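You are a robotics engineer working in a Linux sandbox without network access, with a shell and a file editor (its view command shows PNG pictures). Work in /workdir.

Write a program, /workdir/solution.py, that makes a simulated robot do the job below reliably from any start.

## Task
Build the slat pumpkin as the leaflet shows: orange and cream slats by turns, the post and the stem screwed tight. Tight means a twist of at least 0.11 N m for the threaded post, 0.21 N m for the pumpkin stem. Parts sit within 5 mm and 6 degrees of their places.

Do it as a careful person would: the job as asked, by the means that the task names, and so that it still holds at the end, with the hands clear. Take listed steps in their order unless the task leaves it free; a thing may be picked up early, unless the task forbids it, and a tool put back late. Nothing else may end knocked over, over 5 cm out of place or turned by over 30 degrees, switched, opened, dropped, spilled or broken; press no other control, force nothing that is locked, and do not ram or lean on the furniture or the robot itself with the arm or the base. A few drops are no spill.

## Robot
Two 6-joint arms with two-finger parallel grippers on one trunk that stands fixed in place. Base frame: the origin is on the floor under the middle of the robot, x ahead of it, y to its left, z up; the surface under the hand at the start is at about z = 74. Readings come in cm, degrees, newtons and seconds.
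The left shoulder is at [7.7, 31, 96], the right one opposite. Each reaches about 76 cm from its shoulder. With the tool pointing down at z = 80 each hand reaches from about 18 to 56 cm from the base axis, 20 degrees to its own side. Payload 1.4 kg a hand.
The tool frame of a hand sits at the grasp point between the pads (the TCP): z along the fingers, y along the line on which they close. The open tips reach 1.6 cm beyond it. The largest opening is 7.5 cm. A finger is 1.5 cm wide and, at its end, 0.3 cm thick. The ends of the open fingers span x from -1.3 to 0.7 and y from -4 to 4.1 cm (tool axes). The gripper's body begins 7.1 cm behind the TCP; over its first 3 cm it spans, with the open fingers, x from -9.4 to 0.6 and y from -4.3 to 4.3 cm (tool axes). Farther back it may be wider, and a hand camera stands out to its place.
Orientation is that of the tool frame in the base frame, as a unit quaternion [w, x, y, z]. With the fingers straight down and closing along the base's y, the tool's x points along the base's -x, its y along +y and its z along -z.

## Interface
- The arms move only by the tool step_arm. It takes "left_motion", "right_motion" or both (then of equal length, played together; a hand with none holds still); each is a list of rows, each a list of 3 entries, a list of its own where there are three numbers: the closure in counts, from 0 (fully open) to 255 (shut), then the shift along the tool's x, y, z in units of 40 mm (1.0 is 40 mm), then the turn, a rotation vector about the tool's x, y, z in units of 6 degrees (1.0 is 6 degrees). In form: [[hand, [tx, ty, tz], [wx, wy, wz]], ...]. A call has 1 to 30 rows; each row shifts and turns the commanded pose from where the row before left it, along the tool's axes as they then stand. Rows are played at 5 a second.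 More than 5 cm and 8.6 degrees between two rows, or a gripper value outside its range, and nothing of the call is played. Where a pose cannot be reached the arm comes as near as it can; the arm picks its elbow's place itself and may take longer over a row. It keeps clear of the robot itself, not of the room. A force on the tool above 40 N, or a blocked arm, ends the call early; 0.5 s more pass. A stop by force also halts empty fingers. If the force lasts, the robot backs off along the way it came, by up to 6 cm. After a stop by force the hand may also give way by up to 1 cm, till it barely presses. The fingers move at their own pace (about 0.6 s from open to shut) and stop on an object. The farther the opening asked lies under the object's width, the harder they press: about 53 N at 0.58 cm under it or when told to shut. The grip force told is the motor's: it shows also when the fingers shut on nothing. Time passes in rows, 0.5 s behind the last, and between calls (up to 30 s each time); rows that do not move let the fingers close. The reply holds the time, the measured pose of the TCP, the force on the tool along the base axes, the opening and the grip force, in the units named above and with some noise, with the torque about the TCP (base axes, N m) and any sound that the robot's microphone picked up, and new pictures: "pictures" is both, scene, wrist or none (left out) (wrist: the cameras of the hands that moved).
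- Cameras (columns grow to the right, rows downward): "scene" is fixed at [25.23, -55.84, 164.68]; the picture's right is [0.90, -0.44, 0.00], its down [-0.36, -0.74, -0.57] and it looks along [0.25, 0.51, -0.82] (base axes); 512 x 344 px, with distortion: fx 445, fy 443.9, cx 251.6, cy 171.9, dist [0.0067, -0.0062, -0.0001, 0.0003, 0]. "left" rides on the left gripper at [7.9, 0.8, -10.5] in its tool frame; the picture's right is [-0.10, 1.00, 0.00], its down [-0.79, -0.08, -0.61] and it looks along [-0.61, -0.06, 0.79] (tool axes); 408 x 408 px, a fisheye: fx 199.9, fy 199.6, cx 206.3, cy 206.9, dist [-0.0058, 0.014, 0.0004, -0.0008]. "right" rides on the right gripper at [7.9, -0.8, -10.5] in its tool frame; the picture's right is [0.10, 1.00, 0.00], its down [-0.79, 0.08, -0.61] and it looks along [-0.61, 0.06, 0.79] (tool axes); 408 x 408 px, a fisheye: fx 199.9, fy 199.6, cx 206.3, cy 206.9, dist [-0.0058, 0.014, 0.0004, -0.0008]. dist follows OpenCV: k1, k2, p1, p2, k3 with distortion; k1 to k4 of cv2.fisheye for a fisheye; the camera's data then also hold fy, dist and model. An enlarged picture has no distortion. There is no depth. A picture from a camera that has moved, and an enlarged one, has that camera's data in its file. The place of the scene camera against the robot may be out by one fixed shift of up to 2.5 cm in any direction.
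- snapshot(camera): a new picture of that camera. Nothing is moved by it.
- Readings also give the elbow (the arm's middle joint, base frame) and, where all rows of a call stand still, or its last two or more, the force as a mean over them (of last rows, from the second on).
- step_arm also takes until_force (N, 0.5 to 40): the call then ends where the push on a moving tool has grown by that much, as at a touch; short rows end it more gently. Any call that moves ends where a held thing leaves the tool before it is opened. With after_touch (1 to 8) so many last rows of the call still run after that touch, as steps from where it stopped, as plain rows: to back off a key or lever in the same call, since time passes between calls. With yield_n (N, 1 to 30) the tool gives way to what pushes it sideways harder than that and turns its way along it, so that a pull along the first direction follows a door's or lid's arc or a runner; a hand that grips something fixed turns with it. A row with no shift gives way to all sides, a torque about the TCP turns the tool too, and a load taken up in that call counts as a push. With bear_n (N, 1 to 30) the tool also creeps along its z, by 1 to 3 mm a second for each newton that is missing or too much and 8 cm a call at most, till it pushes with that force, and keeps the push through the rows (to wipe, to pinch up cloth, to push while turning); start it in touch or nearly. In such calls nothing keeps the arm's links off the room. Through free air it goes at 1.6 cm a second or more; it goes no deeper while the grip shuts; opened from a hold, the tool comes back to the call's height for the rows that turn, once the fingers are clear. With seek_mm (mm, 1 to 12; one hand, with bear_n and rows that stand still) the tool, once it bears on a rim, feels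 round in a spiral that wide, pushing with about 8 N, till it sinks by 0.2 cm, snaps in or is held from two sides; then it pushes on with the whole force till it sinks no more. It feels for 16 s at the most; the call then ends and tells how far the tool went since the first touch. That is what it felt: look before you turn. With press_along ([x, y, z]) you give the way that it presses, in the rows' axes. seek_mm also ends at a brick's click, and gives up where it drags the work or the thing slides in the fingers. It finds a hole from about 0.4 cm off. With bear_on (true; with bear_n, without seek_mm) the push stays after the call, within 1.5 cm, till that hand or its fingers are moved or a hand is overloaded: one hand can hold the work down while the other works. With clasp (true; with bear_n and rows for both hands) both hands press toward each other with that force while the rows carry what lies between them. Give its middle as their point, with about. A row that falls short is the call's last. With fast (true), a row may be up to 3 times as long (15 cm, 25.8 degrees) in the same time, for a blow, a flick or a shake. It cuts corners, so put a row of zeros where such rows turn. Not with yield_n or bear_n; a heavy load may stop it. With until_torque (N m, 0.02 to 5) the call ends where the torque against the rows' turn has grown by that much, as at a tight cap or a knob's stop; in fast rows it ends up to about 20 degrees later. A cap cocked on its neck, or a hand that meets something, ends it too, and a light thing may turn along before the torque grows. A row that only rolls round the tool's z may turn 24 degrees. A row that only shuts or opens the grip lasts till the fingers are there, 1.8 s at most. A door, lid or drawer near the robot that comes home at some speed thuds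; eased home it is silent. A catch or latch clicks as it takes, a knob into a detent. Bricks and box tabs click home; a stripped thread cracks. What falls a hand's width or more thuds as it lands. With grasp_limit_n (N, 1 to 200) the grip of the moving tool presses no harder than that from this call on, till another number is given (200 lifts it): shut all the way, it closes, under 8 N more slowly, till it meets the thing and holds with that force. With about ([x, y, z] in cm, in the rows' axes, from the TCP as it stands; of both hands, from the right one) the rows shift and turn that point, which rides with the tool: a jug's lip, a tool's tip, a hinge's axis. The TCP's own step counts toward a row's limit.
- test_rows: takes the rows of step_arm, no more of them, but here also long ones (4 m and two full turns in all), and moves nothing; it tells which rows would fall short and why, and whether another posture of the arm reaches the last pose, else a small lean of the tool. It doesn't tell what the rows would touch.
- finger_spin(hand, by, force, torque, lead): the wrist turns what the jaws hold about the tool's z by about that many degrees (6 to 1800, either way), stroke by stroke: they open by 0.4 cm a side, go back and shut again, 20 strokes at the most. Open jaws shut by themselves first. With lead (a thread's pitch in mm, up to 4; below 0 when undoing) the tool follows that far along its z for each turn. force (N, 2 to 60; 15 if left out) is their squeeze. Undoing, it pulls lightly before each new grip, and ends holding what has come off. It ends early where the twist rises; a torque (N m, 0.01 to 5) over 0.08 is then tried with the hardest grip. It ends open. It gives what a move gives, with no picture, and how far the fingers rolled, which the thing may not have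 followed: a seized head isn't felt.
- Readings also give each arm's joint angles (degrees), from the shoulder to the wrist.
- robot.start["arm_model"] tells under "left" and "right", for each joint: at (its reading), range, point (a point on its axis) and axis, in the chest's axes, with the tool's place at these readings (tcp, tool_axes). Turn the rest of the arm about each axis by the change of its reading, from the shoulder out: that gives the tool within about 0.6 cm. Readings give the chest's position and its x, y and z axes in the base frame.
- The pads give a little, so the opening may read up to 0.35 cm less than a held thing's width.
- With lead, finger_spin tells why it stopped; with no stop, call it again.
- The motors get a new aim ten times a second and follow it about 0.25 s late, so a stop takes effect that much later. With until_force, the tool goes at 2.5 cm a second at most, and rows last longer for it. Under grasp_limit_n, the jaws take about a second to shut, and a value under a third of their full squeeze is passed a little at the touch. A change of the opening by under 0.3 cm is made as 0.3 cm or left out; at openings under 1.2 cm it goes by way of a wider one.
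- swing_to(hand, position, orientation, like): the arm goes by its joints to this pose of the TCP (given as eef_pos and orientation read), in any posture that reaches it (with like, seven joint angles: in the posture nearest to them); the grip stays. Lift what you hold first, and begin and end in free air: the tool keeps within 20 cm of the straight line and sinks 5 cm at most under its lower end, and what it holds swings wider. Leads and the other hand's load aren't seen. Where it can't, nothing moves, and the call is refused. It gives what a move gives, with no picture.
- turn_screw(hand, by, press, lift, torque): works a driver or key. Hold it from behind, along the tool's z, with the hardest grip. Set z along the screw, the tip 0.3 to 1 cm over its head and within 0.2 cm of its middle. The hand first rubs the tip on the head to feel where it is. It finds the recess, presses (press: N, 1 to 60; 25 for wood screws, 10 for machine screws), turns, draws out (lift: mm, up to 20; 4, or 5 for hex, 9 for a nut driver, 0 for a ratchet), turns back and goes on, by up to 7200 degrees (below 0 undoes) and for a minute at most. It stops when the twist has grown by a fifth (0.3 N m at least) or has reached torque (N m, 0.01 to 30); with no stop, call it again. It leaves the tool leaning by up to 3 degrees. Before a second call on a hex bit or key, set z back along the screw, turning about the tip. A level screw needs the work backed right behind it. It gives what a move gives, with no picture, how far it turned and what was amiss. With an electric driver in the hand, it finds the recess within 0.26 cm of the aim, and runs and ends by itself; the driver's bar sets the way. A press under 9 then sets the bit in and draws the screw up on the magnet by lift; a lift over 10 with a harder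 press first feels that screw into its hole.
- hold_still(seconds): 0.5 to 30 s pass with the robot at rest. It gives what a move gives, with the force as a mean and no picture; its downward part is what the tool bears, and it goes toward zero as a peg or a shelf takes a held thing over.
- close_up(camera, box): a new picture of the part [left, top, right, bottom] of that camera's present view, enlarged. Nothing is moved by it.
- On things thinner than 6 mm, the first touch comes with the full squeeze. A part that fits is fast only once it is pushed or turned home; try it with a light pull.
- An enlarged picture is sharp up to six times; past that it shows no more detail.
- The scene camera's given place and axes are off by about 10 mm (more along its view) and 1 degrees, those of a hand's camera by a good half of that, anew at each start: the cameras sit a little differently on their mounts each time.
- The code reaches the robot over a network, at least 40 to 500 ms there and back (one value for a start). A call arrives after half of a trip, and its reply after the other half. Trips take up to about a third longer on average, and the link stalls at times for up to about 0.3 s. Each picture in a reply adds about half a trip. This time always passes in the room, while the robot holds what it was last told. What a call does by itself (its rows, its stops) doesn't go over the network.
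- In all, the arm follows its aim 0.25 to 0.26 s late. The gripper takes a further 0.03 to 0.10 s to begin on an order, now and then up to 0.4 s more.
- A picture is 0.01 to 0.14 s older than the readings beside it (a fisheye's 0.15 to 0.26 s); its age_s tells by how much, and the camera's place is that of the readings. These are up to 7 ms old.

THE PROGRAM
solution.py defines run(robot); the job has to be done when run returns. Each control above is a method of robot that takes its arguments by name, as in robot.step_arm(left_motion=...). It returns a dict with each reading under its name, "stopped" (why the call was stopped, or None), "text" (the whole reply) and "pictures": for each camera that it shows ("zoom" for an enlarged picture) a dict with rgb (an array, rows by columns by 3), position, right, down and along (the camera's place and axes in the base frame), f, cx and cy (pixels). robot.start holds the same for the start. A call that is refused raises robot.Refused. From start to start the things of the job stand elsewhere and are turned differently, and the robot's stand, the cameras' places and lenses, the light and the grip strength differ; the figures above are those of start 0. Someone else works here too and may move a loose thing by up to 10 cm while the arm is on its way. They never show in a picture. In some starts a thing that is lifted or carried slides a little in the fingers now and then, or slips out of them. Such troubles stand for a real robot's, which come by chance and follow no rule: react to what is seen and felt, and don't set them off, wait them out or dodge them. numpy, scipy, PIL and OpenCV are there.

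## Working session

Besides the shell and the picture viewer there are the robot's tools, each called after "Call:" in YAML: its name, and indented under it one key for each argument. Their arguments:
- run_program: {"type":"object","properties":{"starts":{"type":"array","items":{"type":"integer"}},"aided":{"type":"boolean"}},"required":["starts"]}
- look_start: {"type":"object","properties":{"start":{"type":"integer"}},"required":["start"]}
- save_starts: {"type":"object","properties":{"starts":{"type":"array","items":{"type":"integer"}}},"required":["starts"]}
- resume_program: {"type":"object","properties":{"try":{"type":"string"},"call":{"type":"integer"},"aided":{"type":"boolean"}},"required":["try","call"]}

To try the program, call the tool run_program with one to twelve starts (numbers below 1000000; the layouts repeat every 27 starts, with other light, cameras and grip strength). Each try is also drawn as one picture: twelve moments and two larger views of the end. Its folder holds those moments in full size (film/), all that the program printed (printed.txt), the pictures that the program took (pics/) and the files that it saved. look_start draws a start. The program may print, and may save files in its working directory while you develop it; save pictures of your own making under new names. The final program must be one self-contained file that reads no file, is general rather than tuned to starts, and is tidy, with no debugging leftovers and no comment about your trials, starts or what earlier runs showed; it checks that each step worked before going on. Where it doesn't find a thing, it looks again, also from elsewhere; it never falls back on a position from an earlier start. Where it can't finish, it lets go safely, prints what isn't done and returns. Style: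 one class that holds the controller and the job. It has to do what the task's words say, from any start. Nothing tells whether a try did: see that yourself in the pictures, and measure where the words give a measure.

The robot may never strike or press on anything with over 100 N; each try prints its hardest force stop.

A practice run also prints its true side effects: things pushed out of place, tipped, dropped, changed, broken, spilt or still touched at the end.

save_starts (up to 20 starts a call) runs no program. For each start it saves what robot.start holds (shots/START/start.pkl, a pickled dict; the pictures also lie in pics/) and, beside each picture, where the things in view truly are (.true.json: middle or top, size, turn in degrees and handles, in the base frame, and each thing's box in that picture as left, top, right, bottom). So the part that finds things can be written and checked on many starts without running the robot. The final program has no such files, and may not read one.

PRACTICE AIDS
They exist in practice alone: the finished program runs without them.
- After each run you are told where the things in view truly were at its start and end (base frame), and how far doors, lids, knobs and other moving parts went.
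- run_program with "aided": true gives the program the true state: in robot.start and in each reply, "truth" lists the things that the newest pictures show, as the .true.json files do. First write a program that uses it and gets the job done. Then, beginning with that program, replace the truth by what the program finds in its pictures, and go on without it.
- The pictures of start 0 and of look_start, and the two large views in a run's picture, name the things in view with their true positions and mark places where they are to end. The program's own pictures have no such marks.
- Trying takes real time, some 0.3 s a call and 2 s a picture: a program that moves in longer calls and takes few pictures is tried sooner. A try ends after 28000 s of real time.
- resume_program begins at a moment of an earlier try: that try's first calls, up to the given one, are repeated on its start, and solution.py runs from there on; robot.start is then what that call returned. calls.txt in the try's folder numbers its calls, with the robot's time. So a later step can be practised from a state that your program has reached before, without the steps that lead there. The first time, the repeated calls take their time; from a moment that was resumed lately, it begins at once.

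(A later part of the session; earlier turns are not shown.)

```bash
cd /workdir/dev && cat b_core.py c_disc.py
```

```text
class PumpkinBuilder:
    """The controller of both arms, and the job."""

    def __init__(self, robot):
        self.robot = robot
        self.reading = robot.start
        self.left, self.right = self.make_arm('left', 1), self.make_arm('right', -1)
        self.disc = None        # the disc's pose, at the middle of its top
        self.disc_stays = []    # x, y and yaw of each place where the disc has been seen at rest
        self.sightings = []
        self.busy = None        # the arm that is not parked
        self.top = None         # the last part that has been set on the disc's axis
        self.racked = []        # the slats as they were found in the racks
        self.filled = set()     # the slots that have a slat
        self.next_slot = None   # the slot that is being filled, and the heading that it should have

    # ---- The arms ----

    def make_arm(self, name, side):
        start = self.robot.start
        model, chest = start['arm_model'][name], np.array(start['chest position'], float)
        axes = np.array(model['axis'], float)[JOINTS]
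        rest_pose = frame(chest + model['tcp'], Rotation.from_matrix(np.array(model['tool_axes']).T).as_matrix())
        lens = make_view(start['pictures'][name])
        mount = frame(np.array(CAMERA_PLACE) * [1, side, 1], rest_pose[:3, :3].T @ lens.pose[:3, :3])
        arm = SimpleNamespace(
            name=name, side=side, rest=np.array(model['at'], float)[JOINTS], rest_pose=rest_pose,
            axes=axes / np.linalg.norm(axes, axis=1, keepdims=True), points=chest + np.array(model['point'])[JOINTS],
            limits=np.array(model['range'], float)[JOINTS].T, lens=lens, drawn_mount=mount, mount=mount,
            offsets=np.zeros(6), foot=np.zeros(3), errors=np.zeros(15), finger_sights=[], way=np.zeros(6), closure=0,
            load=None, held=None)   # the edges of what the hand holds, and its pose in the tool's frame
        arm.motors = arm.rest.copy()
        arm.aim = arm.rest.copy()
        arm.ahead = angles_for(arm, tool_pose([37, 30 * side, 88], 0, 0), [0, 25, 85, 55, 90, 0])
        return arm

    def call(self, control, **arguments):
        reply = getattr(self.robot, control)(**arguments)
        if 'left_eef_pos' in reply:
            self.reading = reply
            for arm in (self.left, self.right):
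                arm.motors = self.read_motors(arm)
        return reply

    def read_motors(self, arm):
        """The motor angles, refined by the finer reading of the tool's pose."""
        angles = np.array(self.reading[arm.name + '_joint angles'], float)[JOINTS]
        w, x, y, z = self.reading[arm.name + '_orientation']
        read = frame(self.reading[arm.name + '_eef_pos'], Rotation.from_quat([x, y, z, w]).as_matrix())
        pose, jacobian = tool_at(arm, angles, True)
        weights = np.array([1, 1, 1, 0.2, 0.2, 0.2]) / 0.015
        system = np.vstack([jacobian * weights[:, None], np.eye(6) / 0.04])
        return angles + np.linalg.lstsq(system, np.r_[gap(pose, read) * weights, np.zeros(6)], rcond=None)[0]

    def width(self, arm):
        return self.reading[arm.name + '_width']

    def bent(self, arm):
        """The links' angles but for the joints' constant offsets."""
        return arm.motors + droop(arm, arm.motors) - SLACK * arm.way

    def hand(self, arm):
        """Where the tool truly is."""
        return shifted(tool_at(arm, self.bent(arm) + arm.offsets), arm.foot)

    def motors_for(self, arm, pose, margin=1.5):
        """The motor angles that truly bring the tool to this pose, or None."""
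        swing = heading(pose[:3, 3] - arm.points[0])
        roll = wrap(heading(pose[:3, :3] @ [-1, 0, 1]) - swing)
        links = angles_for(arm, shifted(pose, -arm.foot), [-arm.side * swing, 25, 85, 55, 90, arm.side * roll])
        if links is None:
            return None
        motors = links - droop(arm, links) - arm.offsets
        room = min((np.minimum(motors, links) - arm.limits[0]).min(), (arm.limits[1] - np.maximum(motors, links)).min(),
                   WRIST_FOLD - links[3] - abs(links[4] - 90), motors[2] / 12)
        return motors if room > margin else None

    def within_reach(self, arm, pose, pivot=None, margin=2.0):
        """The pose itself or, leaning away from the shoulder about the pivot, the nearest one in reach."""
        pivot = pose[:3, 3] if pivot is None else pivot
        axis = np.cross(outward(heading(pose[:3, 3] - arm.points[0])), UP)
        for lean in range(0, 61, 2):
            leaning = turned(pose, axis * lean, pivot)
            if self.motors_for(arm, leaning, margin) is not None:
                return leaning
        raise RuntimeError(f'the {arm.name} arm does not reach {np.round(pose[:3, 3], 1)}')

    def drawn_in(self, arm, pose):
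        """The pose itself or the nearest one in reach on the way to the shoulder."""
        for distance in range(25):
            nearer = shifted(pose, -distance * outward(self.facing(arm, pose[:3, 3])))
            if self.motors_for(arm, nearer, 2.5) is not None:
                return nearer
        return self.within_reach(arm, pose)

    def least_pitch(self, arm, pose_at, pitches):
        """The first of these pitches for which the arm reaches with ease; for a steep one, barely."""
        for pitch in pitches:
            if self.motors_for(arm, pose_at(pitch), 3.5 if pitch < 42 else 2.2) is not None:
                return pitch
        return None

    def play(self, arm, aims, rest=0, **options):
        """Sends the arm's aim through these motor angles, a row for each."""
        poses = [tool_at(arm, aim) for aim in [arm.aim] + list(aims)]
        rows = []
        for here, there in zip(poses, poses[1:]):
            step = inverse(here) @ there
            rows.append([arm.closure, (step[:3, 3] / 4).tolist(), (turn_vector(step) / 6).tolist()])
        rows += [[arm.closure, [0, 0, 0], [0, 0, 0]]] * rest
        for first in range(0, len(rows), 30):
            before = arm.motors
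            reply = self.call('step_arm', **{arm.name + '_motion': rows[first:first + 30]}, **options)
            if cut_short(reply):
                moved = np.abs(arm.motors - before) > 0.15
                arm.way = np.where(moved, np.sign(arm.motors - before), arm.way)
                arm.aim = arm.motors.copy()
                return reply
        if len(aims):
            arm.aim = np.array(aims[-1])
        return reply

    def follow(self, arm, goals, pace=2.5, rest=1, lead=0.0, **options):
        """Takes the motors through these angles, aiming ahead of each by its friction and by lead."""
        aims, here, last_aim = [], arm.motors, arm.aim
        for goal in goals:
            change = gap(tool_at(arm, here), tool_at(arm, goal))
            count = int(np.ceil(max(length(change[:3]) / pace, length(change[3:]) / 6.0,
                                    np.abs(goal - here).max() / 7.0, 1e-3)))
            moving = np.abs(goal - here) > 0.04
            arm.way = np.where(moving, np.sign(goal - here), arm.way)
            for k in range(1, count + 1):
                aim = here + (goal - here) * k / count + arm.way * FRICTION + lead
                change = gap(tool_at(arm, last_aim), tool_at(arm, aim))
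                parts = int(np.ceil(max(length(change[:3]) / 4.5, length(change[3:]) / 8.0, 1e-3)))
                aims += [last_aim + (aim - last_aim) * n / parts for n in range(1, parts + 1)]
                last_aim = aim
            here = goal
        return self.play(arm, aims, rest, **options)

    def need_motors(self, arm, pose):
        motors = self.motors_for(arm, pose)
        if motors is None:
            raise RuntimeError(f'the {arm.name} arm does not reach {np.round(pose[:3, 3], 1)}')
        return motors

    def swing(self, arm, *poses, **options):
        """Goes through these poses by the joints."""
        return self.follow(arm, [self.need_motors(arm, pose) for pose in poses], **options)

    def glide(self, arm, *poses, pace=1.5, start=None, **options):
        """Goes through these poses on straight lines, leaning where the arm's reach asks for it."""
        here, path = self.hand(arm) if start is None else start, []
        for pose in poses:
            change = gap(here, pose)
            count = int(np.ceil(max(length(change[:3]) / pace, length(change[3:]) / 5.5, 1e-3)))
            for k in range(1, count + 1):
                part = change * k / count
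                path.append(self.within_reach(arm, frame(here[:3, 3] + part[:3], turn(part[3:]) @ here[:3, :3])))
            here = pose
        return self.swing(arm, *path, pace=1.2 * pace, **options)

    def land(self, arm, high, low, pace=0.3):
        """Goes by way of one pose to another, making up for what the tool was off at the first."""
        self.glide(arm, high, pace=1.0)
        self.reckon_aim(arm, 1.0)
        self.glide(arm, low, pace=pace)

    @staticmethod
    def reckon_aim(arm, share):
        """After a move through free air, corrects the aim on record by how far the motors trail it."""
        arm.aim = arm.aim + share * (arm.motors + arm.way * FRICTION - arm.aim)

    def peck(self, arm, pose, rise, sink):
        """Lifts the tool over this pose and lowers it straight down past it."""
        top = shifted(pose, rise * UP)
        self.glide(arm, top, pace=0.7, rest=0)
        self.glide(arm, shifted(pose, -sink * UP), start=top, pace=0.3)

    def lift(self, arm, height, pace=1.2):
        self.glide(arm, shifted(self.hand(arm), height * UP), pace=pace, rest=0)

    def travel(self, arm, pose):
        """Goes to this pose over all that stands on the table; the other hand gets out of the way first."""
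        if self.busy not in (None, arm):
            self.park(self.busy)
        self.busy = arm
        here, pose = self.hand(arm), self.drawn_in(arm, pose)
        high = HIGH if arm.load is None else max(HIGH, CLEAR + self.hang(arm, here))
        start, end = (self.drawn_in(arm, shifted(low, max(0, high - low[2, 3]) * UP)) for low in (here, pose))
        if here[2, 3] < high - 1.5:
            self.glide(arm, start, pace=2.5, rest=0)
        if pose[2, 3] < high - 1.5:
            self.swing(arm, end, pace=3.5, rest=0)
            self.glide(arm, pose, start=end, pace=2.5, rest=2)
        else:
            self.swing(arm, pose, pace=3.5, rest=2)
        self.reckon_aim(arm, 0.5)

    @staticmethod
    def hang(arm, tool):
        """How far the hand's load hangs below the TCP in this pose."""
        return tool[2, 3] - carry(tool @ arm.held, arm.load[:, 0])[:, 2].min()

    def park(self, arm):
        self.travel(arm, self.park_pose(arm))
        self.busy = None

    def push_lead(self, arm, point, force):
        """How far the aim has to lead the motors for this point of the tool to push with this force."""
        pose, jacobian = tool_at(arm, arm.motors, True)
        motion = np.degrees(jacobian[:3]).T + np.cross(jacobian[3:].T, pose[:3, :3] @ point)
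        return motion @ force / 100 / STIFFNESS

    def ease(self, arm, aim, rows=3, **options):
        """Brings the aim evenly to these motor angles."""
        return self.play(arm, [arm.aim + (aim - arm.aim) * (k + 1) / rows for k in range(rows)], rest=1, **options)

    def set_fingers(self, arm, width):
        """Opens to this width, or shuts (0). Gives the width reached."""
        arm.closure = closure_for(width)
        self.play(arm, [], rest=1)
        self.play(arm, [], rest=2)
        return self.width(arm)

    def holds(self, arm):
        return self.width(arm) > 0.25

    def release(self, arm, opening):
        """Stops pushing, then opens the fingers."""
        self.ease(arm, arm.motors, 2)
        self.set_fingers(arm, opening)
        arm.load = arm.held = None

    def carried(self, arm):
        """The pose of what the hand holds."""
        return self.hand(arm) @ arm.held

    @staticmethod
    def holding(arm, place, yaw):
        """The tool's pose, looking along yaw, in which the held part stands upright at this place."""
        tool = inverse(arm.held)
        return upright(place, yaw - looking(tool)) @ tool

    # ---- The cameras and their calibration ----

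    def camera(self, arm):
        return self.hand(arm) @ arm.mount

    def close_up(self, arm, points, border=10):
        """An enlarged picture, from this hand, of the part that shows these points."""
        arm.lens.pose = self.camera(arm)
        pixels = project(arm.lens, points)
        size = np.array(arm.lens.rgb.shape[1::-1])
        low = np.clip(pixels.min(0) - border, 0, size - 40)
        high = np.clip(pixels.max(0) + border, low + 40, size)
        reply = self.call('close_up', camera=arm.name, box=[int(v) for v in (*low, *high)])
        view = make_view(reply['pictures']['zoom'], self.camera(arm))
        hand, half = self.hand(arm), self.width(arm) / 2
        for side in (1, -1):
            cover(view, carry(hand, [[x, side * (half + y), z] for x, y, z in FINGER_HULL]))
        cover(view, carry(hand, [[x, y, -6.5] for x in (-9, 1) for y in (-5, 5)]))
        return view

    def sight_fingers(self, arm):
        """Notes where the open fingers' ends show in the hand's camera."""
        view = make_view(self.call('close_up', camera=arm.name, box=[136, 160, 276, 300])['pictures']['zoom'])
        ends = finger_ends(view)
        if ends is None:
            return False
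        flat = (ends - view.centre) / view.focal
        sight = self.width(arm), flat
        if np.abs(self.finger_misses(arm.drawn_mount, *sight)).max() > 1.8:
            return False
        arm.finger_sights.append(sight)
        return True

    @staticmethod
    def finger_misses(mount, width, flat):
        x, beyond, z = FINGER_END
        local = carry(inverse(mount), [[x, side * (width / 2 + beyond), z] for side in (-1, 1)])
        return ((local[:, :2] / local[:, 2:] - flat) * local[:, 2:]).ravel()

    def sight_disc(self, arm, doubt=2.5):
        """Measures the disc's pose by its slots, as this hand's camera sees it. None if it is not there."""
        middle = self.disc[:3, 3]
        view = self.close_up(arm, circle(middle, 5.5 + doubt), 4)
        score, pose = find_slots(view, middle, doubt + 1.0)
        if score < 0.2:
            return None
        pose, share, doubts = fit_outline(view, slot_edges(range(10)), pose, [3, 3, 3, 8, 8, 8],
                                          (0.45, 0.3, 0.2, 0.12, 0.12), dark=True)
        if share < 0.45:
            return None
        self.sightings.append(SimpleNamespace(
            arm=arm, angles=self.bent(arm), seen=inverse(view.pose) @ pose, stay=len(self.disc_stays) - 1,
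            noise=np.hypot(0.4 * doubts, [0.05, 0.05, 0.08, 0.13, 0.13, 0.08])))
        return pose

    def disc_moved(self, pose):
        """Begins a new stay of the disc, at about this pose."""
        self.disc = pose
        self.disc_stays.append(np.r_[pose[:2, 3], heading(pose[:3, 0])])

    @staticmethod
    def apply_errors(arm, errors):
< truncated lines 309-310 >
...s, arm.mount = errors, errors[:6], nudged(arm.drawn_mount, errors[6:12])
        arm.foot = errors[12:] + tool_at(arm, arm.ahead)[:3, 3] - tool_at(arm, arm.ahead + arm.offsets)[:3, 3]

    @staticmethod
    def sighted_pose(sighting):
        arm = sighting.arm
        return shifted(tool_at(arm, sighting.angles + arm.offsets), arm.foot) @ arm.mount @ sighting.seen

    def calibrate(self):
        """Fits joint offsets, camera mounts and the disc's places to all that has been sighted."""
        arms = (self.left, self.right)
        usual = np.tile([0.6, 0.8, 1.0, 3.0, 1.5, 2.5, 0.5, 0.5, 0.9, 0.7, 0.7, 0.7, 0.3, 0.3, 0.2], 2)
        stays = np.array(self.disc_stays).reshape(-1, 3)
        for index, sighting in {s.stay: s for s in self.sightings}.items():
            stays[index, 2] += wrap(heading(self.sighted_pose(sighting)[:3, 0]) - stays[index, 2], 36)

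        def misses(values):
            parts = [values[:30] / usual, (values[30:] - stays.ravel()) / 30]
            for arm, errors in zip(arms, values[:30].reshape(2, 15)):
                self.apply_errors(arm, errors)
                parts += [self.finger_misses(arm.mount, *sight) / 0.015 for sight in arm.finger_sights]
            for sighting in self.sightings:
                x, y, yaw = values[30 + 3 * sighting.stay:][:3]
                seen = self.sighted_pose(sighting)
                parts.append(np.r_[seen[:3, 3] - [x, y, DISC_TOP], np.degrees(seen[:2, 2]),
                                   wrap(heading(seen[:3, 0]) - yaw, 36)] / sighting.noise)
            return np.concatenate(parts)

        values = np.r_[self.left.errors, self.right.errors, stays.ravel()]
        weights = np.ones(len(misses(values)))
        for _ in range(3):
            values = least_squares(lambda v: misses(v) * weights, values, method='lm', max_nfev=4 * len(values)).x
            weights = (1 + (misses(values) / 3) ** 2) ** -0.5
        self.disc_stays = list(values[30:].reshape(-1, 3))
        if self.disc_stays:
            x, y, yaw = self.disc_stays[-1]
            self.disc = upright([x, y, DISC_TOP], yaw)
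        return misses(values)

    # ---- Places for the hands ----

    def park_pose(self, arm):
        return tool_pose([26, 38 * arm.side, 99], 0, 15)

    def viewing_pose(self, arm, place, yaw, pitch, height, dip=22.0):
        """A pose at this height from which the camera sees the place clear of the fingers."""
        pose = tool_pose([0, 0, height], yaw, pitch)
        eye = carry(pose, CAMERA_PLACE)
        slope = np.tan(np.radians(pitch + 37.6 - dip))
        spot = eye + (eye[2] - place[2]) * slope * outward(yaw)
        return shifted(pose, (place - spot) * [1, 1, 0])

    def facing(self, arm, place):
        return heading(place - arm.points[0])

    # ---- Step 1: the disc ----

    def ready_hands(self):
        """Parks both hands, after a look at their fingers against the bare table."""
        for arm in (self.left, self.right):
            for x, y, yaw in ((25, 25, -50), (28, 22, -20), (26, 18, -70)):
                self.travel(arm, tool_pose([x, y * arm.side, 88], yaw * arm.side, 0))
                if self.sight_fingers(arm):
                    break
        self.calibrate()

    def find_disc(self):
        """Searches the table for the disc and measures its place. Gives the hand that is nearer to it."""
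        for x, y, yaw in ((49, -1, 0), (49, 1, 0), (36, 10, 0), (36, -10, 0), (60, 8, -20), (60, -8, 20)):
            arm, middle = self.left if y > 0 else self.right, np.array([x, y, DISC_TOP])
            self.travel(arm, self.viewing_pose(arm, middle, yaw, 15, 103))
            score, pose = find_slots(self.close_up(arm, circle(middle, 21), 0), middle, 15, step=0.16)
            if score < 0.15 or pose[0, 3] > TABLE_END - DISC_RADIUS:
                continue
            self.disc_moved(pose)
            arm = self.left if pose[1, 3] > 0 else self.right
            for pitch, height, doubt in ((25, 99, 6), (30, 90, 3)):
                place = self.disc[:3, 3]
                self.travel(arm, self.viewing_pose(arm, place, self.facing(arm, place), pitch, height))
                if self.sight_disc(arm, doubt) is None:
                    break
                self.calibrate()
            else:
                return arm
        raise RuntimeError('the disc was not found')

    def drag_disc(self, arm):
        """Takes the disc by its stud and slides it to the work spot. Gives whether it got hold of it."""
        stud, yaw = self.disc[:3, 3] + 0.2 * UP, self.facing(arm, self.disc[:3, 3])

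        def grip(pitch, up=0.0):
            end = stud + 0.25 * outward(yaw) + up * UP
            return tool_pose(end - tool_pose([0, 0, 0], yaw, pitch)[:3, :3] @ FINGER_END * 1, yaw, pitch)

        pitch = self.least_pitch(arm, lambda pitch: grip(pitch, 4), range(16, 56, 2))
        if pitch is None:
            raise RuntimeError('the disc is out of reach')
        arm.closure = closure_for(3.2)
        self.glide(arm, grip(pitch, 5), rest=0)
        self.land(arm, grip(pitch, 2), grip(pitch), pace=0.5)
        gripped = 0.35 < self.set_fingers(arm, 0) < 1.2
        if gripped:
            hand, start = self.hand(arm), self.disc[:3, 3]
            straight = np.clip(start[0] - 42, 0, 6)
            self.glide(arm, shifted(hand, [-straight, 0, 0]), shifted(hand, WORK_SPOT - start), pace=1.0, rest=3)
            self.disc_moved(shifted(self.disc, gap(hand, self.hand(arm))[:3] * [1, 1, 0]))
        self.set_fingers(arm, 3.2)
        self.lift(arm, 4)
        arm.closure = closure_for(7.5)
        return gripped

    def sight_disc_all_round(self, arm):
        """Sights the disc from postures like those in which the hand will work. Gives whether it is there."""
        facing = self.facing(arm, WORK_SPOT)
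        views = ((-45, 20, 97), (0, 30, 88), (-50, 10, 90), (-100, 12, 93), (10, 5, 87), (60, 15, 89), (100, 12, 92))
        for index, (swerve, pitch, height) in enumerate(views):
            pose = self.viewing_pose(arm, self.disc[:3, 3], facing + swerve * arm.side, pitch, height)
            if index:
                self.swing(arm, self.within_reach(arm, pose), rest=2, pace=3.5)
                self.sight_disc(arm, 2.0)
                continue
            self.travel(arm, pose)
            if self.sight_disc(arm, 6.0) is None:
                return False
            self.calibrate()
        return length(self.disc[:3, 3] - WORK_SPOT) < 2.5

    def place_disc(self):
        """Slides the disc to the work spot and calibrates both arms on it."""
        self.ready_hands()
        for _ in range(5):
            arm = self.find_disc()
            other = self.left if arm is self.right else self.right
            if self.drag_disc(arm) and self.sight_disc_all_round(arm) and self.sight_disc_all_round(other):
                self.calibrate()
                return
        raise RuntimeError('the disc did not come to the work spot')

    # ---- Keeping track of the work: the disc with all that is on it ----

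    def slot_pose(self, slot, disc=None):
        """The pose of a slat that sits in this slot."""
        return (self.disc if disc is None else disc) @ upright([0, 0, 0], 36 * slot)

    def sight_slots(self, view, doubt, yaw_doubt, least=0.3):
        """Measures the disc's pose by its empty slots and its rim. None if it is not near its last place."""
        for slot in self.filled:
            cover(view, carry(self.slot_pose(slot), SLAT_EDGES[:, 0]))
        if self.top is POST:
            cover(view, carry(self.disc, POST_EDGES[:, 0]))
        slots = slot_edges([slot for slot in range(10) if slot not in self.filled])
        edges = np.vstack([slots, DISC_EDGES])
        poses = poses_about(self.disc, doubt, doubt, yaw_doubt)
        guess = poses[outline_scores(view, edges, poses, 0.12).argmax()]
        guess = fit_outline(view, edges, guess, [1, 1, 0.2, 0.4, 0.4, 5], (0.25, 0.15))[0]
        pose, share, _ = fit_outline(view, slots, guess, [0.3, 0.3, 0.1, 0.3, 0.3, 1], (0.15, 0.1), dark=True)
        if share < 0.5 or outline_scores(view, edges, [pose], 0.12)[0] < least:
            return None
        self.disc = upright([*pose[:2, 3], DISC_TOP], heading(pose[:3, 0]))
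        return pose

    def sight_top(self, view, doubt, yaw_doubt):
        """Measures the disc's pose by the top of the pumpkin. None if it is not near its last place."""
        edges = np.vstack([in_slots(SHOULDER_EDGES, self.filled), STUD_EDGES])
        if self.top is CAP:
            edges = np.vstack([moved_edges(CAP_SEAT, CAP_EDGES), cut(STUD_EDGES, CAP_TOP)])
        elif self.top is STEM:
            edges = moved_edges(CAP_SEAT, CAP_EDGES)
            cover(view, carry(self.disc, STEM_EDGES[:, 0] + CAP_TOP * UP))
        poses = poses_about(self.disc, doubt, doubt, yaw_doubt)
        guess = poses[outline_scores(view, edges, poses, 0.12).argmax()]
        pose, share, _ = fit_outline(view, edges, guess, [0.5, 0.5, 0.2, 0.4, 0.4, 3], (0.25, 0.15, 0.1),
                                     pivot=(0, 0, POST_LENGTH))
        if share < 0.4 or outline_scores(view, edges, [pose], 0.12)[0] < 0.42:
            return None
        self.disc = upright([*carry(pose, [0, 0, POST_LENGTH])[:2], DISC_TOP], heading(pose[:3, 0]))
        return pose

    def sight_work(self, view, doubt, yaw_doubt=9):
        """Measures the disc's pose by what shows best at this stage."""
        pose = self.sight_top(view, doubt, yaw_doubt) if len(self.filled) > 3 else None
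        if pose is None and len(self.filled) < 10:
            pose = self.sight_slots(view, doubt, yaw_doubt)
        if pose is None:
            raise LookupError('the disc is not where it was')
        return pose

    def work_points(self):
        """Points round what shows the disc's pose best at this stage."""
        top, rim = circle(self.disc[:3, 3] + 12.5 * UP, 7.5), circle(self.disc[:3, 3], DISC_RADIUS + 1)
        return rim if len(self.filled) <= 3 else top if len(self.filled) == 10 else np.vstack([top, rim])

    def free_hand(self):
        """The empty hand that suits the work's place best."""
        return min((arm for arm in (self.left, self.right) if arm.load is None),
                   key=lambda arm: -arm.side * self.disc[1, 3] - 3 * (arm is self.busy))

    def search_work(self, view):
        """Searches a picture for the work, far round its last place and at any turn."""
        edges = np.vstack([DISC_EDGES, slot_edges(range(10)) if self.top is None else POST_EDGES,
                           in_slots(cut(SLAT_EDGES, 8.0)[::2], self.filled)])
        poses = poses_about(self.disc, 11, 11, 15, step=0.5, yaw_step=5)
        guess = poses[outline_scores(view, edges, poses, 0.25).argmax()]
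        edges = np.vstack([edges, slot_edges([slot for slot in range(10) if slot not in self.filled])])
        poses = poses_about(guess, 0.5, 0.5, 180, step=0.25)
        turns = np.abs(wrap(heading(poses[:, :3, 0].T) - heading(self.disc[:3, 0])))
        self.disc = poses[(outline_scores(view, edges, poses, 0.13) - 0.0004 * turns).argmax()]
        self.sight_work(view, 1.0, 90 if self.top is CAP or self.top is STEM else 9)

    def find_work(self):
        """Looks for the work from above, and if need be from two more sides."""
        arm, last = self.free_hand(), self.disc
        for swerve in (0, 50, -50):
            middle = carry(last, [0, 0, 6])
            self.travel(arm, self.viewing_pose(arm, middle, self.facing(arm, middle) + swerve, 10, 104))
            try:
                self.search_work(self.close_up(arm, np.vstack([circle(middle + z * UP, 18) for z in (-6, 6)]), 0))
                self.sight_work(self.close_up(arm, self.work_points(), 4), 1.0)
                return
            except LookupError:
                self.disc = last
        raise RuntimeError('the disc was not found again')

    def turn_needed(self):
        """How far the work has to turn for the next slot to point the way that is wanted."""
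        if self.next_slot is None:
            return 0.0
        slot, yaw = self.next_slot
        return wrap(yaw - heading(self.slot_pose(slot)[:3, 0]))

    def well_placed(self, leeway=1.0):
        """Whether the work stands near the work spot, where the hand can get at the next slot."""
        if self.next_slot is None:
            return length(self.disc[:3, 3] - WORK_SPOT) < 2.0 * leeway
        rim = carry(self.slot_pose(self.next_slot[0]), [DISC_RADIUS, 0, 0])
        return (length(self.disc[:3, 3] - SLAT_SPOT) < 3.0 * leeway and abs(self.turn_needed()) < 12 * leeway
                and rim[0] > NEAREST_RIM - leeway)

    def move_work(self, arm):
        """Lifts the work by its top and sets it down at the work spot, turned for the next slot."""
        spin = np.clip(self.turn_needed(), -80, 80)
        facing = self.facing(arm, self.disc[:3, 3]) - spin / 2
        height, width = self.top.handle

        def grip(up=0.0):
            end = carry(self.disc, [0, 0, height])
            lean = self.within_reach(arm, tool_pose(end + 4 * UP, facing, 6))[:3, :3]
            return frame(end + up * UP, lean) @ frame([0, 0, -FINGER_END[2]])

        arm.closure = closure_for(width + 2.4)
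        self.travel(arm, grip(4))
        self.sight_work(self.close_up(arm, self.work_points(), 2), 1.6)
        self.land(arm, grip(2.3), grip(), pace=0.5)
        if abs(self.set_fingers(arm, 0) - width) < 0.4:
            hand = self.hand(arm)
            goal = upright(WORK_SPOT if self.next_slot is None else SLAT_SPOT, heading(self.disc[:3, 0]) + spin)
            down = goal @ inverse(self.disc) @ hand
            self.glide(arm, shifted(hand, 2.5 * UP), shifted(down, 2.5 * UP), pace=0.8, rest=2)
            self.glide(arm, down, start=shifted(down, 2.5 * UP), pace=0.3)
            self.disc = goal
        self.release(arm, width + 2.4)
        self.glide(arm, shifted(self.hand(arm), 4 * UP), pace=1.0, rest=2)
        self.sight_work(self.close_up(arm, self.work_points(), 6), 2.4, 15)

    def arrange_work(self):
        """Sees to it that the work is well placed."""
        for _ in range(6):
            if self.well_placed():
                return
            arm = self.free_hand()
            try:
                if self.top is None:
                    self.drag_disc(arm)
                    self.find_work()
                else:
                    self.move_work(arm)
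            except LookupError:
                self.find_work()
        raise RuntimeError('the disc could not be brought to the work spot')

    def persist(self, action, *arguments):
        """Does the action. Where the work is not at its place, fetches it back and begins the action anew."""
        for _ in range(4):
            try:
                return action(*arguments)
            except LookupError:
                self.lift(self.busy, 3)
                self.find_work()
                self.arrange_work()
        raise RuntimeError('the disc cannot be kept in sight')
```

```bash
cd /workdir/dev && cat d_parts.py e_slats.py f_job.py
```

```text
    # ---- Fetching the loose parts ----

    def sight_part(self, arm, part, pose, doubt):
        """Measures a standing part near this pose, from where the hand is. None if it is not there."""
        corners = carry(pose, part.shown[::5, 0])
        view = self.close_up(arm, np.vstack([corners + doubt * outward(yaw) for yaw in range(0, 360, 90)]), 4)
        return locate(view, part, pose[:3, 3], doubt)

    def find(self, part, places):
        """Searches the table round these places, and confirms what it finds by a nearer look."""
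        for x, y in places:
            arm, middle = self.left if y > 0 else self.right, np.array([x, y, TABLE + part.grip / 2])
            self.travel(arm, self.viewing_pose(arm, middle, self.facing(arm, middle), 25, 103))
            view = self.close_up(arm, np.vstack([circle(middle + z * UP, 17) for z in (-3, 6)]), 0)
            pose = locate(view, part, middle, 14)
            if pose is not None:
                pose = self.sight_part(arm, part, pose, 2.0)
            if pose is not None:
                return pose
        raise RuntimeError(f'the {part.name} was not found')

    def plan_grip(self, part, pose, steepest):
        """The hand, yaw and pitch that suit a standing part best, or None."""
        place, plans = carry(pose, [0, 0, part.grip + 2]), []
        for arm in (self.left, self.right):
            for swerve in range(-80, 81, 5) if part is CAP else [0]:
                yaw = self.facing(arm, place) + swerve
                askew = abs(wrap(yaw - heading(pose[:3, 0]), 180)) if part is CAP else 0
                pitches = range(16, steepest + 1, 2) if askew <= 26 else []
                pitch = self.least_pitch(arm, lambda pitch: tool_pose(place, yaw, pitch), pitches)
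                if pitch is not None:
                    plans.append((pitch + 0.3 * askew + 0.05 * abs(swerve), arm, yaw, pitch))
        return min(plans, key=lambda plan: plan[0])[1:] if plans else None

    def grip_part(self, part, pose, arm, yaw, pitch):
        """Shuts the fingers on a standing part and lifts it. Gives whether they hold it."""
        def grip(up=0.0):
            return tool_pose(carry(pose, [0, 0, part.grip + up]), yaw, pitch)

        arm.closure = closure_for(7.5)
        self.travel(arm, shifted(grip(5.5), -3 * outward(yaw)))
        pose = self.sight_part(arm, part, pose, 2.0)
        if pose is None:
            return False
        arm.closure = closure_for(part.opening)
        self.glide(arm, grip(4.8), pace=1.2, rest=0)
        self.land(arm, grip(2.5), grip(), pace=0.6)
        if abs(self.set_fingers(arm, 0) - part.width) < 0.45:
            held = inverse(self.hand(arm)) @ upright(pose[:3, 3], heading(pose[:3, 0]) if part is CAP else yaw)
            self.lift(arm, 3.5, pace=0.7)
            if self.holds(arm):
                arm.load, arm.held = part.edges, shifted(held, [0, -carry(held, [0, 0, part.grip])[1], 0])
                return True
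        self.set_fingers(arm, part.opening)
        self.lift(arm, 5)
        return False

    def pull_cap(self, pose):
        """Hooks the shut fingers over the cap's far rim, clear of its leaves, and draws it nearer."""
        arm = self.left if pose[1, 3] > 0 else self.right
        yaw = self.facing(arm, pose[:3, 3])
        leaves = wrap(heading(pose[:3, 0]) - yaw, 180)
        way = outward(yaw - np.copysign(max(0, 52 - abs(leaves)), leaves))

        def hook(pitch, up, drawn=0.0):
            end = carry(pose, [0, 0, CAP_HEIGHT + up]) + (CAP_RADIUS + 1.1 - drawn) * way
            return tool_pose(end - tool_pose([0, 0, 0], yaw, pitch)[:3, :3] @ FINGER_END, yaw, pitch)

        pitch = self.least_pitch(arm, lambda pitch: hook(pitch, 1.5), range(20, 56, 2))
        if pitch is None:
            raise RuntimeError('the cap is out of reach')
        arm.closure = closure_for(7.5)
        self.travel(arm, hook(pitch, 5, 6))
        pose = self.sight_part(arm, CAP, pose, 2.0)
        if pose is not None:
            arm.closure = closure_for(0.6)
            self.land(arm, hook(pitch, 1.5), hook(pitch, -0.9))
            self.glide(arm, hook(pitch, -0.9, 6), start=hook(pitch, -0.9), pace=0.5)
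            self.glide(arm, hook(pitch, 4, 5), pace=1.0, rest=0)
            arm.closure = closure_for(7.5)

    def fetch(self, part, places):
        """Finds a part and lifts it. Gives the hand that holds it."""
        for _ in range(9):
            pose = self.find(part, places)
            places = [pose[:2, 3], *places]
            plan = self.plan_grip(part, pose, 40 if part is CAP else 56)
            if plan is None and part is CAP:
                self.pull_cap(pose)
            elif plan is None:
                raise RuntimeError(f'the {part.name} is out of reach')
            elif self.grip_part(part, pose, *plan):
                return plan[0]
        raise RuntimeError(f'the {part.name} could not be picked up')

    # ---- Steps 2, 5 and 6: the parts that go on a stud ----

    def sight_mating(self, arm, part):
        """Measures the held part and the free stud in one picture.

        Gives the place of the part's foot when it just touches the stud.
        """
        if not self.holds(arm):
            raise RuntimeError(f'the {part.name} slipped out')
        view = self.close_up(arm, np.vstack([self.work_points(), carry(self.carried(arm), part.edges[:, 0])]), 6)
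        arm.held = track_held([view], self.hand(arm), part.in_hand, arm.held, part.twists)
        cover(view, carry(self.carried(arm), part.edges[:, 0]))
        return carry(self.sight_work(view, 1.6), [0, 0, part.stud - part.mouth])

    def set_on_stud(self, arm, part, yaw):
        """Pecks at the free stud with the held part till it is seen to have sunk onto it."""
        tip = carry(self.disc, [0, 0, part.stud])
        self.travel(arm, self.holding(arm, tip + 3.5 * UP, yaw))
        tip = self.sight_mating(arm, part) + part.mouth * UP
        self.glide(arm, self.holding(arm, tip + 1.2 * UP, yaw), rest=2)
        self.reckon_aim(arm, 0.5)
        seat, bias = self.sight_mating(arm, part), np.zeros(3)
        for ahead, aside in 3 * PECKS:
            aimed = seat + ahead * outward(yaw) + aside * outward(yaw + 90)
            self.peck(arm, self.holding(arm, aimed + bias, yaw), 1.3, 0.8)
            bias += 0.6 * (aimed - self.carried(arm)[:3, 3]) * [1, 1, 0]
            seat = self.sight_mating(arm, part)
            foot = self.carried(arm)[:3, 3]
            miss, ray = foot - seat, foot - self.camera(arm)[:3, 3]
            if miss[2] < -0.37 and length(miss[:2]) < 0.45:
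                return
            if abs(miss[2]) < 0.3:
                seat += 0.7 * ray * miss[2] / ray[2]    # the two touch: a gap between them is an error in depth
            if miss[2] < -0.2:
                self.lift(arm, 0.6 - miss[2], pace=0.5)
        raise RuntimeError(f'the {part.name} did not go onto its stud')

    def start_thread(self, arm, part):
        """Sets the held part on its stud and turns it on far enough to stand by itself."""
        facing = self.facing(arm, self.disc[:3, 3])
        self.set_on_stud(arm, part, facing + 55)
        foot = self.carried(arm)[:3, 3] - 0.5 * UP
        self.glide(arm, *[self.holding(arm, foot, facing + yaw) for yaw in range(50, -66, -5)])
        self.top = part
        self.release(arm, part.opening)
        self.lift(arm, 5.5)

    def twist(self, arm, height, press):
        """Takes the part on the disc's axis at this height and gives it half a turn, pressing it down.

        The disc is kept at the work spot meanwhile. Gives the twists felt on the way, in N m.
        """
        place = carry(self.disc, [0, 0, height])
        start = self.facing(arm, place) + 90
        self.glide(arm, tool_pose(place, start - 90, 0), tool_pose(place, start - 12, 0), rest=0)
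        self.land(arm, tool_pose(place, start - 8, 0), tool_pose(place, start, 0))
        self.set_fingers(arm, 0)
        if not self.holds(arm):
            raise RuntimeError('the fingers found nothing to turn')
        held = inverse(self.hand(arm)) @ upright(place, start)
        pull = (WORK_SPOT - place) * [1, 1, 0]
        pull /= max(1.0, length(pull))
        poses = [upright(place - press * UP + pull * share, start - 180 * share) @ inverse(held)
                 for share in np.linspace(0, 1, 4)]
        self.glide(arm, poses[0])
        twists = []
        for here, there in zip(poses, poses[1:]):
            self.glide(arm, there, start=here)
            twists.append(self.reading[arm.name + '_moment'][2])
        self.disc = upright([*carry(self.hand(arm) @ held, [0, 0, 0])[:2], DISC_TOP], heading(self.disc[:3, 0]))
        return twists

    def screw_tight(self, arm, part, height, wanted):
        """Turns the part on, stroke by stroke, till it takes the disc along with this twist."""
        def over(up):
            return tool_pose(carry(self.disc, [0, 0, height + up]), self.facing(arm, self.disc[:3, 3]) - 30, 0)

        def sight():
            self.sight_work(self.close_up(arm, self.work_points(), 2), 1.2, 90 if part is STEM else 18)

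        opening, press = part.width + 2.0, 0.6
        arm.closure = closure_for(opening)
        if length(gap(self.hand(arm), over(0))[:2]) > 5:
            self.travel(arm, over(5.5))
        self.glide(arm, over(5.5), rest=2)
        sight()
        self.glide(arm, over(3), over(0), pace=0.8, rest=0)
        for _ in range(18):
            twists = self.twist(arm, height, press)
            self.release(arm, opening)
            sight()
            if min(twists[-2:]) > wanted:
                self.lift(arm, 5)
                return
            if twists[-1] > 0.13:
                press = min(press + 1.0, 3.6)
        raise RuntimeError(f'the {part.name} did not get tight')

    def fit_post(self):
        """Step 2: takes the post out past the slats and screws it onto the disc's stud."""
        self.survey_racks()
        x, y = min((slat.pose[:2, 3] for slat in self.racked if slat.arm is self.left), key=lambda place: place[1])
        arm = self.fetch(POST, [(62, y + 3), (62, y - 10), (66, y + 14)])
        hand, foot = self.hand(arm), self.carried(arm)[:3, 3]
        way = [foot[:2], (min(foot[0], x + 14), y - 6), (x - 3, y - 8)]
        self.glide(arm, *[shifted(hand, [*place, 81.5] - foot) for place in way], rest=0)
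        self.persist(self.start_thread, arm, POST)
        self.persist(self.screw_tight, arm, POST, 12.6, 0.2)

    def set_cap(self, arm):
        """Lowers the held cap over the stud and the slats' horns, with its leaves in line with two slats."""
        def in_line(yaw):
            return yaw + wrap(heading(self.disc[:3, 0]) + looking(inverse(arm.held)) - yaw, 36)

        yaw = in_line(self.facing(arm, self.disc[:3, 3]))
        self.set_on_stud(arm, CAP, yaw)
        seated = self.holding(arm, [*self.carried(arm)[:2, 3], DISC_TOP + CAP_SEAT[2, 3] - 1.0], in_line(yaw))
        self.glide(arm, seated, pace=0.3)
        self.disc, self.top = upright(self.disc[:3, 3], heading((seated @ arm.held)[:3, 0])), CAP
        self.release(arm, 6.8)
        self.lift(arm, 4.5)

    def check_cap(self, arm):
        top = carry(self.disc, [0, 0, CAP_TOP])
        self.travel(arm, self.viewing_pose(arm, top, self.facing(arm, top), 20, 99))
        if self.sight_work(self.close_up(arm, self.work_points(), 4), 1.4)[2, 3] > DISC_TOP + 0.45:
            raise RuntimeError('the cap does not sit')

    def fit_cap(self):
        """Step 5: sets the leaf cap on."""
        self.arrange_work()
        arm = self.fetch(CAP, [(62, -22), (62, -3), (56, -36), (62, 16), (46, -20), (46, 2)])
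        self.persist(self.set_cap, arm)
        self.persist(self.check_cap, arm)

    def fit_stem(self):
        """Step 6: screws the stem onto the post."""
        arm = self.fetch(STEM, [(61, 9), (62, -8), (62, 26), (46, 8), (62, -26), (46, -12)])
        self.persist(self.start_thread, arm, STEM)
        self.persist(self.screw_tight, arm, STEM, CAP_TOP + 3.7, 0.33)

    # ---- Steps 3 and 4: the slats ----

    def survey_rack(self, arm):
        """Finds the five slats in the rack on this hand's side."""
        for y, height in ((24, 101), (17, 99), (31, 103)):
            middle = np.array([48.0, y * arm.side, RACK_TOP])
            self.travel(arm, self.within_reach(arm, self.viewing_pose(arm, middle + [2, 0, 5], 0, 25, height)))
            view = self.close_up(arm, [middle + [x, y, z] for x in (-6, 10) for y in (-17, 17) for z in (0, 13)], 0)
            poses = poses_about(upright(middle), 9, 20.5, step=RACK_PITCH / 16)
            scores = outline_scores(view, SLAT_EDGES, poses, 0.13).reshape(-1, 161)
            rows = sum(scores[:, 16 * k:16 * k + 97] for k in range(5)) / 5
            row, column = np.unravel_index(rows.argmax(), rows.shape)
            found = poses.reshape(-1, 161, 4, 4)[row, column:column + 65:16]
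            if rows.max() > 0.35 and scores[row, column:column + 65:16].min() > 0.2:
                return [SimpleNamespace(arm=arm, pose=pose, redness=slat_redness(view, pose)) for pose in found]
        raise RuntimeError(f'the {arm.name} rack of slats was not found')

    def survey_racks(self):
        """Finds all ten slats; the five redder ones are the orange ones."""
        self.racked = self.survey_rack(self.right) + self.survey_rack(self.left)
        for rank, slat in enumerate(sorted(self.racked, key=lambda slat: slat.redness)):
            slat.colour = 'cream' if rank < 5 else 'orange'

    def pick_slat(self, slat):
        """Lifts a slat out of its rack. Gives whether the fingers hold it."""
        arm, planned = slat.arm, inverse(tool_pose(SLAT_GRIP, 0, SLAT_PITCH))
        arm.closure = closure_for(2.8)
        self.travel(arm, shifted(slat.pose @ inverse(planned), [-2, 0, 8]))
        view = self.close_up(arm, carry(slat.pose, SLAT_EDGES[:, 0]), 20)
        poses = poses_about(slat.pose, 1.2, 1.6)
        scores = outline_scores(view, SLAT_EDGES, poses, 0.1, even=True) - 0.1 * abs(poses[:, 0, 3] - slat.pose[0, 3])
        pose, share, _ = fit_outline(view, SLAT_EDGES, poses[scores.argmax()], [0.2, 0.5, 0.15, 0.5, 0.3, 2],
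                                     pivot=(5, 0, 0))
        if share < 0.4:
            return False
        grip = pose @ inverse(planned)
        self.glide(arm, shifted(grip, 5.5 * UP), rest=0)
        self.land(arm, shifted(grip, 2.5 * UP), grip, pace=0.7)
        self.set_fingers(arm, 0)
        held = inverse(self.hand(arm)) @ pose
        held = frame(held[:3, 3] * [1, 0, 1], turn(gap(planned, held)[3:] * [0, 1, 0]) @ planned[:3, :3])
        lifted = shifted(self.hand(arm), 3 * UP)
        self.glide(arm, lifted, pace=0.7, rest=0)
        if not self.holds(arm):
            self.set_fingers(arm, 2.8)
            return False
        arm.load, arm.held = SLAT_EDGES, held
        self.glide(arm, shifted(lifted, [-9, 0, CLEAR + 11.5 - lifted[2, 3]]), pace=2.5, rest=0)
        return True

    def view_held_slat(self, arm):
        if not self.holds(arm):
            raise RuntimeError('a slat slipped out')
        view = self.close_up(arm, carry(self.carried(arm), SLAT_EDGES[:, 0]), 18)
        view.hidden[:] = 0      # the edges that count lie in front of the fingers
        return view

    def sight_held_slat(self, arm, earlier):
        """Measures how the slat has slid and turned in the fingers, by a new view and one from elsewhere."""
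        view = self.view_held_slat(arm)
        earlier.pose = view.pose
        arm.held = track_held([earlier, view], self.hand(arm), HELD_SLAT_EDGES, arm.held,
                              spread=[0.15, 0.15, 0.2, 0.6, 1, 0.2])

    @staticmethod
    def slat_over(seat, held, out, aside, up, lean=10.0, tilt=0.0):
        """The tool's pose that has the tab's outer end so far from where it enters the slot."""
        corner = frame([TAB_CORNER[0] + out, aside, up], turn([tilt, lean, 0]))
        return seat @ corner @ frame(-TAB_CORNER) @ inverse(held)

    def insert_slat(self, arm, seat, side):
        """Sets the tab's lowest corner down beside the slot, slides it in and presses the slat home.

        Gives whether the slat has gone down by the depth of its tab.
        """
        tip = carry(arm.held, TAB_CORNER)

        def at(out, aside, up, lean=10.0, tilt=6.0):
            return self.slat_over(seat, arm.held, out, side * aside, up, lean, -side * tilt)

        def tip_now():
            return (carry(inverse(seat) @ self.hand(arm), tip) - [TAB_CORNER[0], 0, 0]) * [1, side, 1]

        def lead(out, aside, down):
            return self.push_lead(arm, tip, seat[:3, :3] @ [out, side * aside, -down])

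        wanted, landed = np.array([-0.19, -0.2]), np.full(3, np.inf)
        self.glide(arm, at(1.0, 0, 1.7), rest=0)
        self.land(arm, at(*wanted, 1.5), at(*wanted, 0.45))
        aimed = wanted + 0.8 * (wanted - tip_now()[:2])
        for _ in range(6):
            self.peck(arm, at(*aimed, 0), 1.2, 0.4)
            last, landed = landed, tip_now()
            if landed[2] > 0.28 and abs(landed[2] - last[2]) > 0.12:    # it may have stopped in the air
                self.reckon_aim(arm, 0.7)
            elif np.abs(landed[:2] - wanted).max() < 0.15 or landed[2] < -0.3 and abs(landed[1]) < 0.15:
                break
            else:
                aimed += 0.9 * (wanted - landed[:2])
        if landed[2] > 0.7:
            return False
        resting = arm.aim.copy()
        for force in np.arange(1.2, 4.1, 0.55):
            reply = self.ease(arm, resting + lead(0.22 * force, force, 0.5), 2)
            slid, sunk = tip_now()[1] - 0.16 * force, landed[2] - tip_now()[2]
            if slid > (1.8 if sunk > 0.35 else 1.2) or cut_short(reply):
                return False
            if slid > max(-0.05, landed[1] + 0.1) or sunk > 0.2:
                break
        out, level = tip_now()[0], max(landed[2], -0.15)
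        self.ease(arm, resting + lead(1.8, 0.8, 2.0), 3)
        self.glide(arm, at(out, slid, level - 0.2, 9, 0), start=at(out, slid, level), lead=lead(1.3, 0.4, 2))
        self.glide(arm, at(0, slid, level - 0.5, 3, 0), at(0, slid, level - 1.3, 0, 0), pace=0.25,
                   start=at(out, slid, level - 0.2, 9, 0), lead=lead(0.7, 0, 2.5))
        self.ease(arm, arm.aim + lead(-0.7, 0, 1.5), 2)
        return tip_now()[2] < min(level, 0.3) - 0.85

    def set_slat(self, arm, slot):
        """Carries the held slat to its slot and seats it there."""
        def beside(up, farther=0.0):
            seat = self.slot_pose(slot)
            eye = carry(inverse(seat) @ self.slat_over(seat, arm.held, 0, 0, up, 7.5), CAMERA_PLACE)
            return self.slat_over(seat, arm.held, max(3.5, POST_RADIUS - eye[0]) + farther, 0, up, 7.5)

        def look(points):
            view = self.close_up(arm, points, 4)
            cover(view, carry(self.carried(arm), SLAT_EDGES[:, 0]))
            return view

        side = 1 if wrap(heading(self.slot_pose(slot)[:3, 0]) - self.facing(arm, self.disc[:3, 3])) > 0 else -1
        for attempt in range(9):
            self.travel(arm, self.within_reach(arm, beside(CLEAR - DISC_TOP)))
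            from_above = self.sight_work(look(self.work_points()), 2.0)
            if not self.well_placed(1.4):
                raise LookupError('the disc has strayed')
            aloft = self.view_held_slat(arm)
            self.glide(arm, beside(1.7, 2.2 * (attempt % 2)), pace=2.0, rest=2)
            self.sight_held_slat(arm, aloft)
            around = carry(self.slot_pose(slot), [[x, y, 0] for x in (0, 9) for y in (-5, 5)])
            seen = self.sight_slots(look(around), 1.6, 9, 0.18)
            if seen is None and attempt == 0:
                continue
            seat = self.slot_pose(slot, from_above if seen is None else seen)
            if self.insert_slat(arm, seat, side if attempt % 3 < 2 else -side):
                self.release(arm, 1.9)
                self.lift(arm, 4.5)
                return
            self.ease(arm, arm.motors, 2)
            self.lift(arm, DISC_TOP + 1.4 - carry(self.carried(arm), TAB_CORNER)[2], pace=0.6)
        raise RuntimeError('a slat did not go into its slot')

    def check_slat(self, arm, slot):
        """Looks down on the slat just set, to see that it stands in its slot."""
        for swerve in (0, 20):
            self.travel(arm, self.within_reach(arm, self.slot_pose(slot) @ tool_pose([8.5, 0, 25], swerve, 10)))
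            view = self.close_up(arm, np.vstack([circle(self.disc[:3, 3] + z * UP, 10) for z in (0, 12)]), 2)
            fingers = view.hidden.copy()
            seat = self.slot_pose(slot, self.sight_work(view, 3.0))
            view.hidden = fingers
            if outline_scores(view, SLAT_EDGES, poses_about(seat, 0.4, 0.4), 0.13).max() > 0.4:
                return
        raise RuntimeError('a slat does not stand in its slot')

    def fit_slats(self, colour):
        """Sets the five slats of this colour into every other slot.

        One slot points straight ahead. Each hand fills slots that point away from its own side.
        """
        slats = sorted((slat for slat in self.racked if slat.colour == colour),
                       key=lambda slat: (slat.arm is self.right, abs(slat.pose[1, 3])))
        first = min((slot for slot in range(10) if slot not in self.filled),
                    key=lambda slot: abs(wrap(heading(self.slot_pose(slot)[:3, 0]) + 144)))
        for index, slat in sorted(enumerate(slats), key=lambda job: job[1].arm is not self.busy):
            arm, slot = slat.arm, (first + 2 * index) % 10
            self.next_slot = slot, arm.side * min(arm.side * (72 * index - 144), 36)
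            self.arrange_work()
            if not any(self.pick_slat(slat) for _ in range(3)):
                raise RuntimeError(f'one of the {colour} slats could not be picked up')
            self.persist(self.set_slat, arm, slot)
            self.filled.add(slot)
            self.next_slot = None
            self.persist(self.check_slat, arm, slot)

    # ---- The whole job ----

    def let_go(self, arm):
        """Sets down whatever the hand holds, beside the pumpkin, and parks the hand."""
        if arm.load is not None and self.holds(arm):
            self.lift(arm, 3)
            spot = tool_pose([34, 24 * arm.side, TABLE], 0, np.degrees(np.arccos(-self.hand(arm)[2, 2])))
            self.travel(arm, shifted(spot, (self.hang(arm, spot) + 2) * UP))
            self.lift(arm, -2.3, pace=0.4)
        if arm is self.busy:
            self.release(arm, min(7.5, self.width(arm) + 1.5))
            self.lift(arm, 5)
            self.park(arm)

    def steps(self):
        return [('the disc', self.place_disc), ('the post', self.fit_post),
                ('the orange slats', lambda: self.fit_slats('orange')),
                ('the cream slats', lambda: self.fit_slats('cream')),
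                ('the leaf cap', self.fit_cap), ('the stem', self.fit_stem)]

    def build(self):
        steps = self.steps()
        try:
            while steps:
                steps[0][1]()
                steps.pop(0)
            print('The pumpkin is built.')
        except (RuntimeError, self.robot.Refused) as trouble:
            print(f'Stopped: {trouble}. Not done: {", ".join(name for name, _ in steps)}.')
        for arm in sorted((self.left, self.right), key=lambda arm: arm is not self.busy):
            self.let_go(arm)
```

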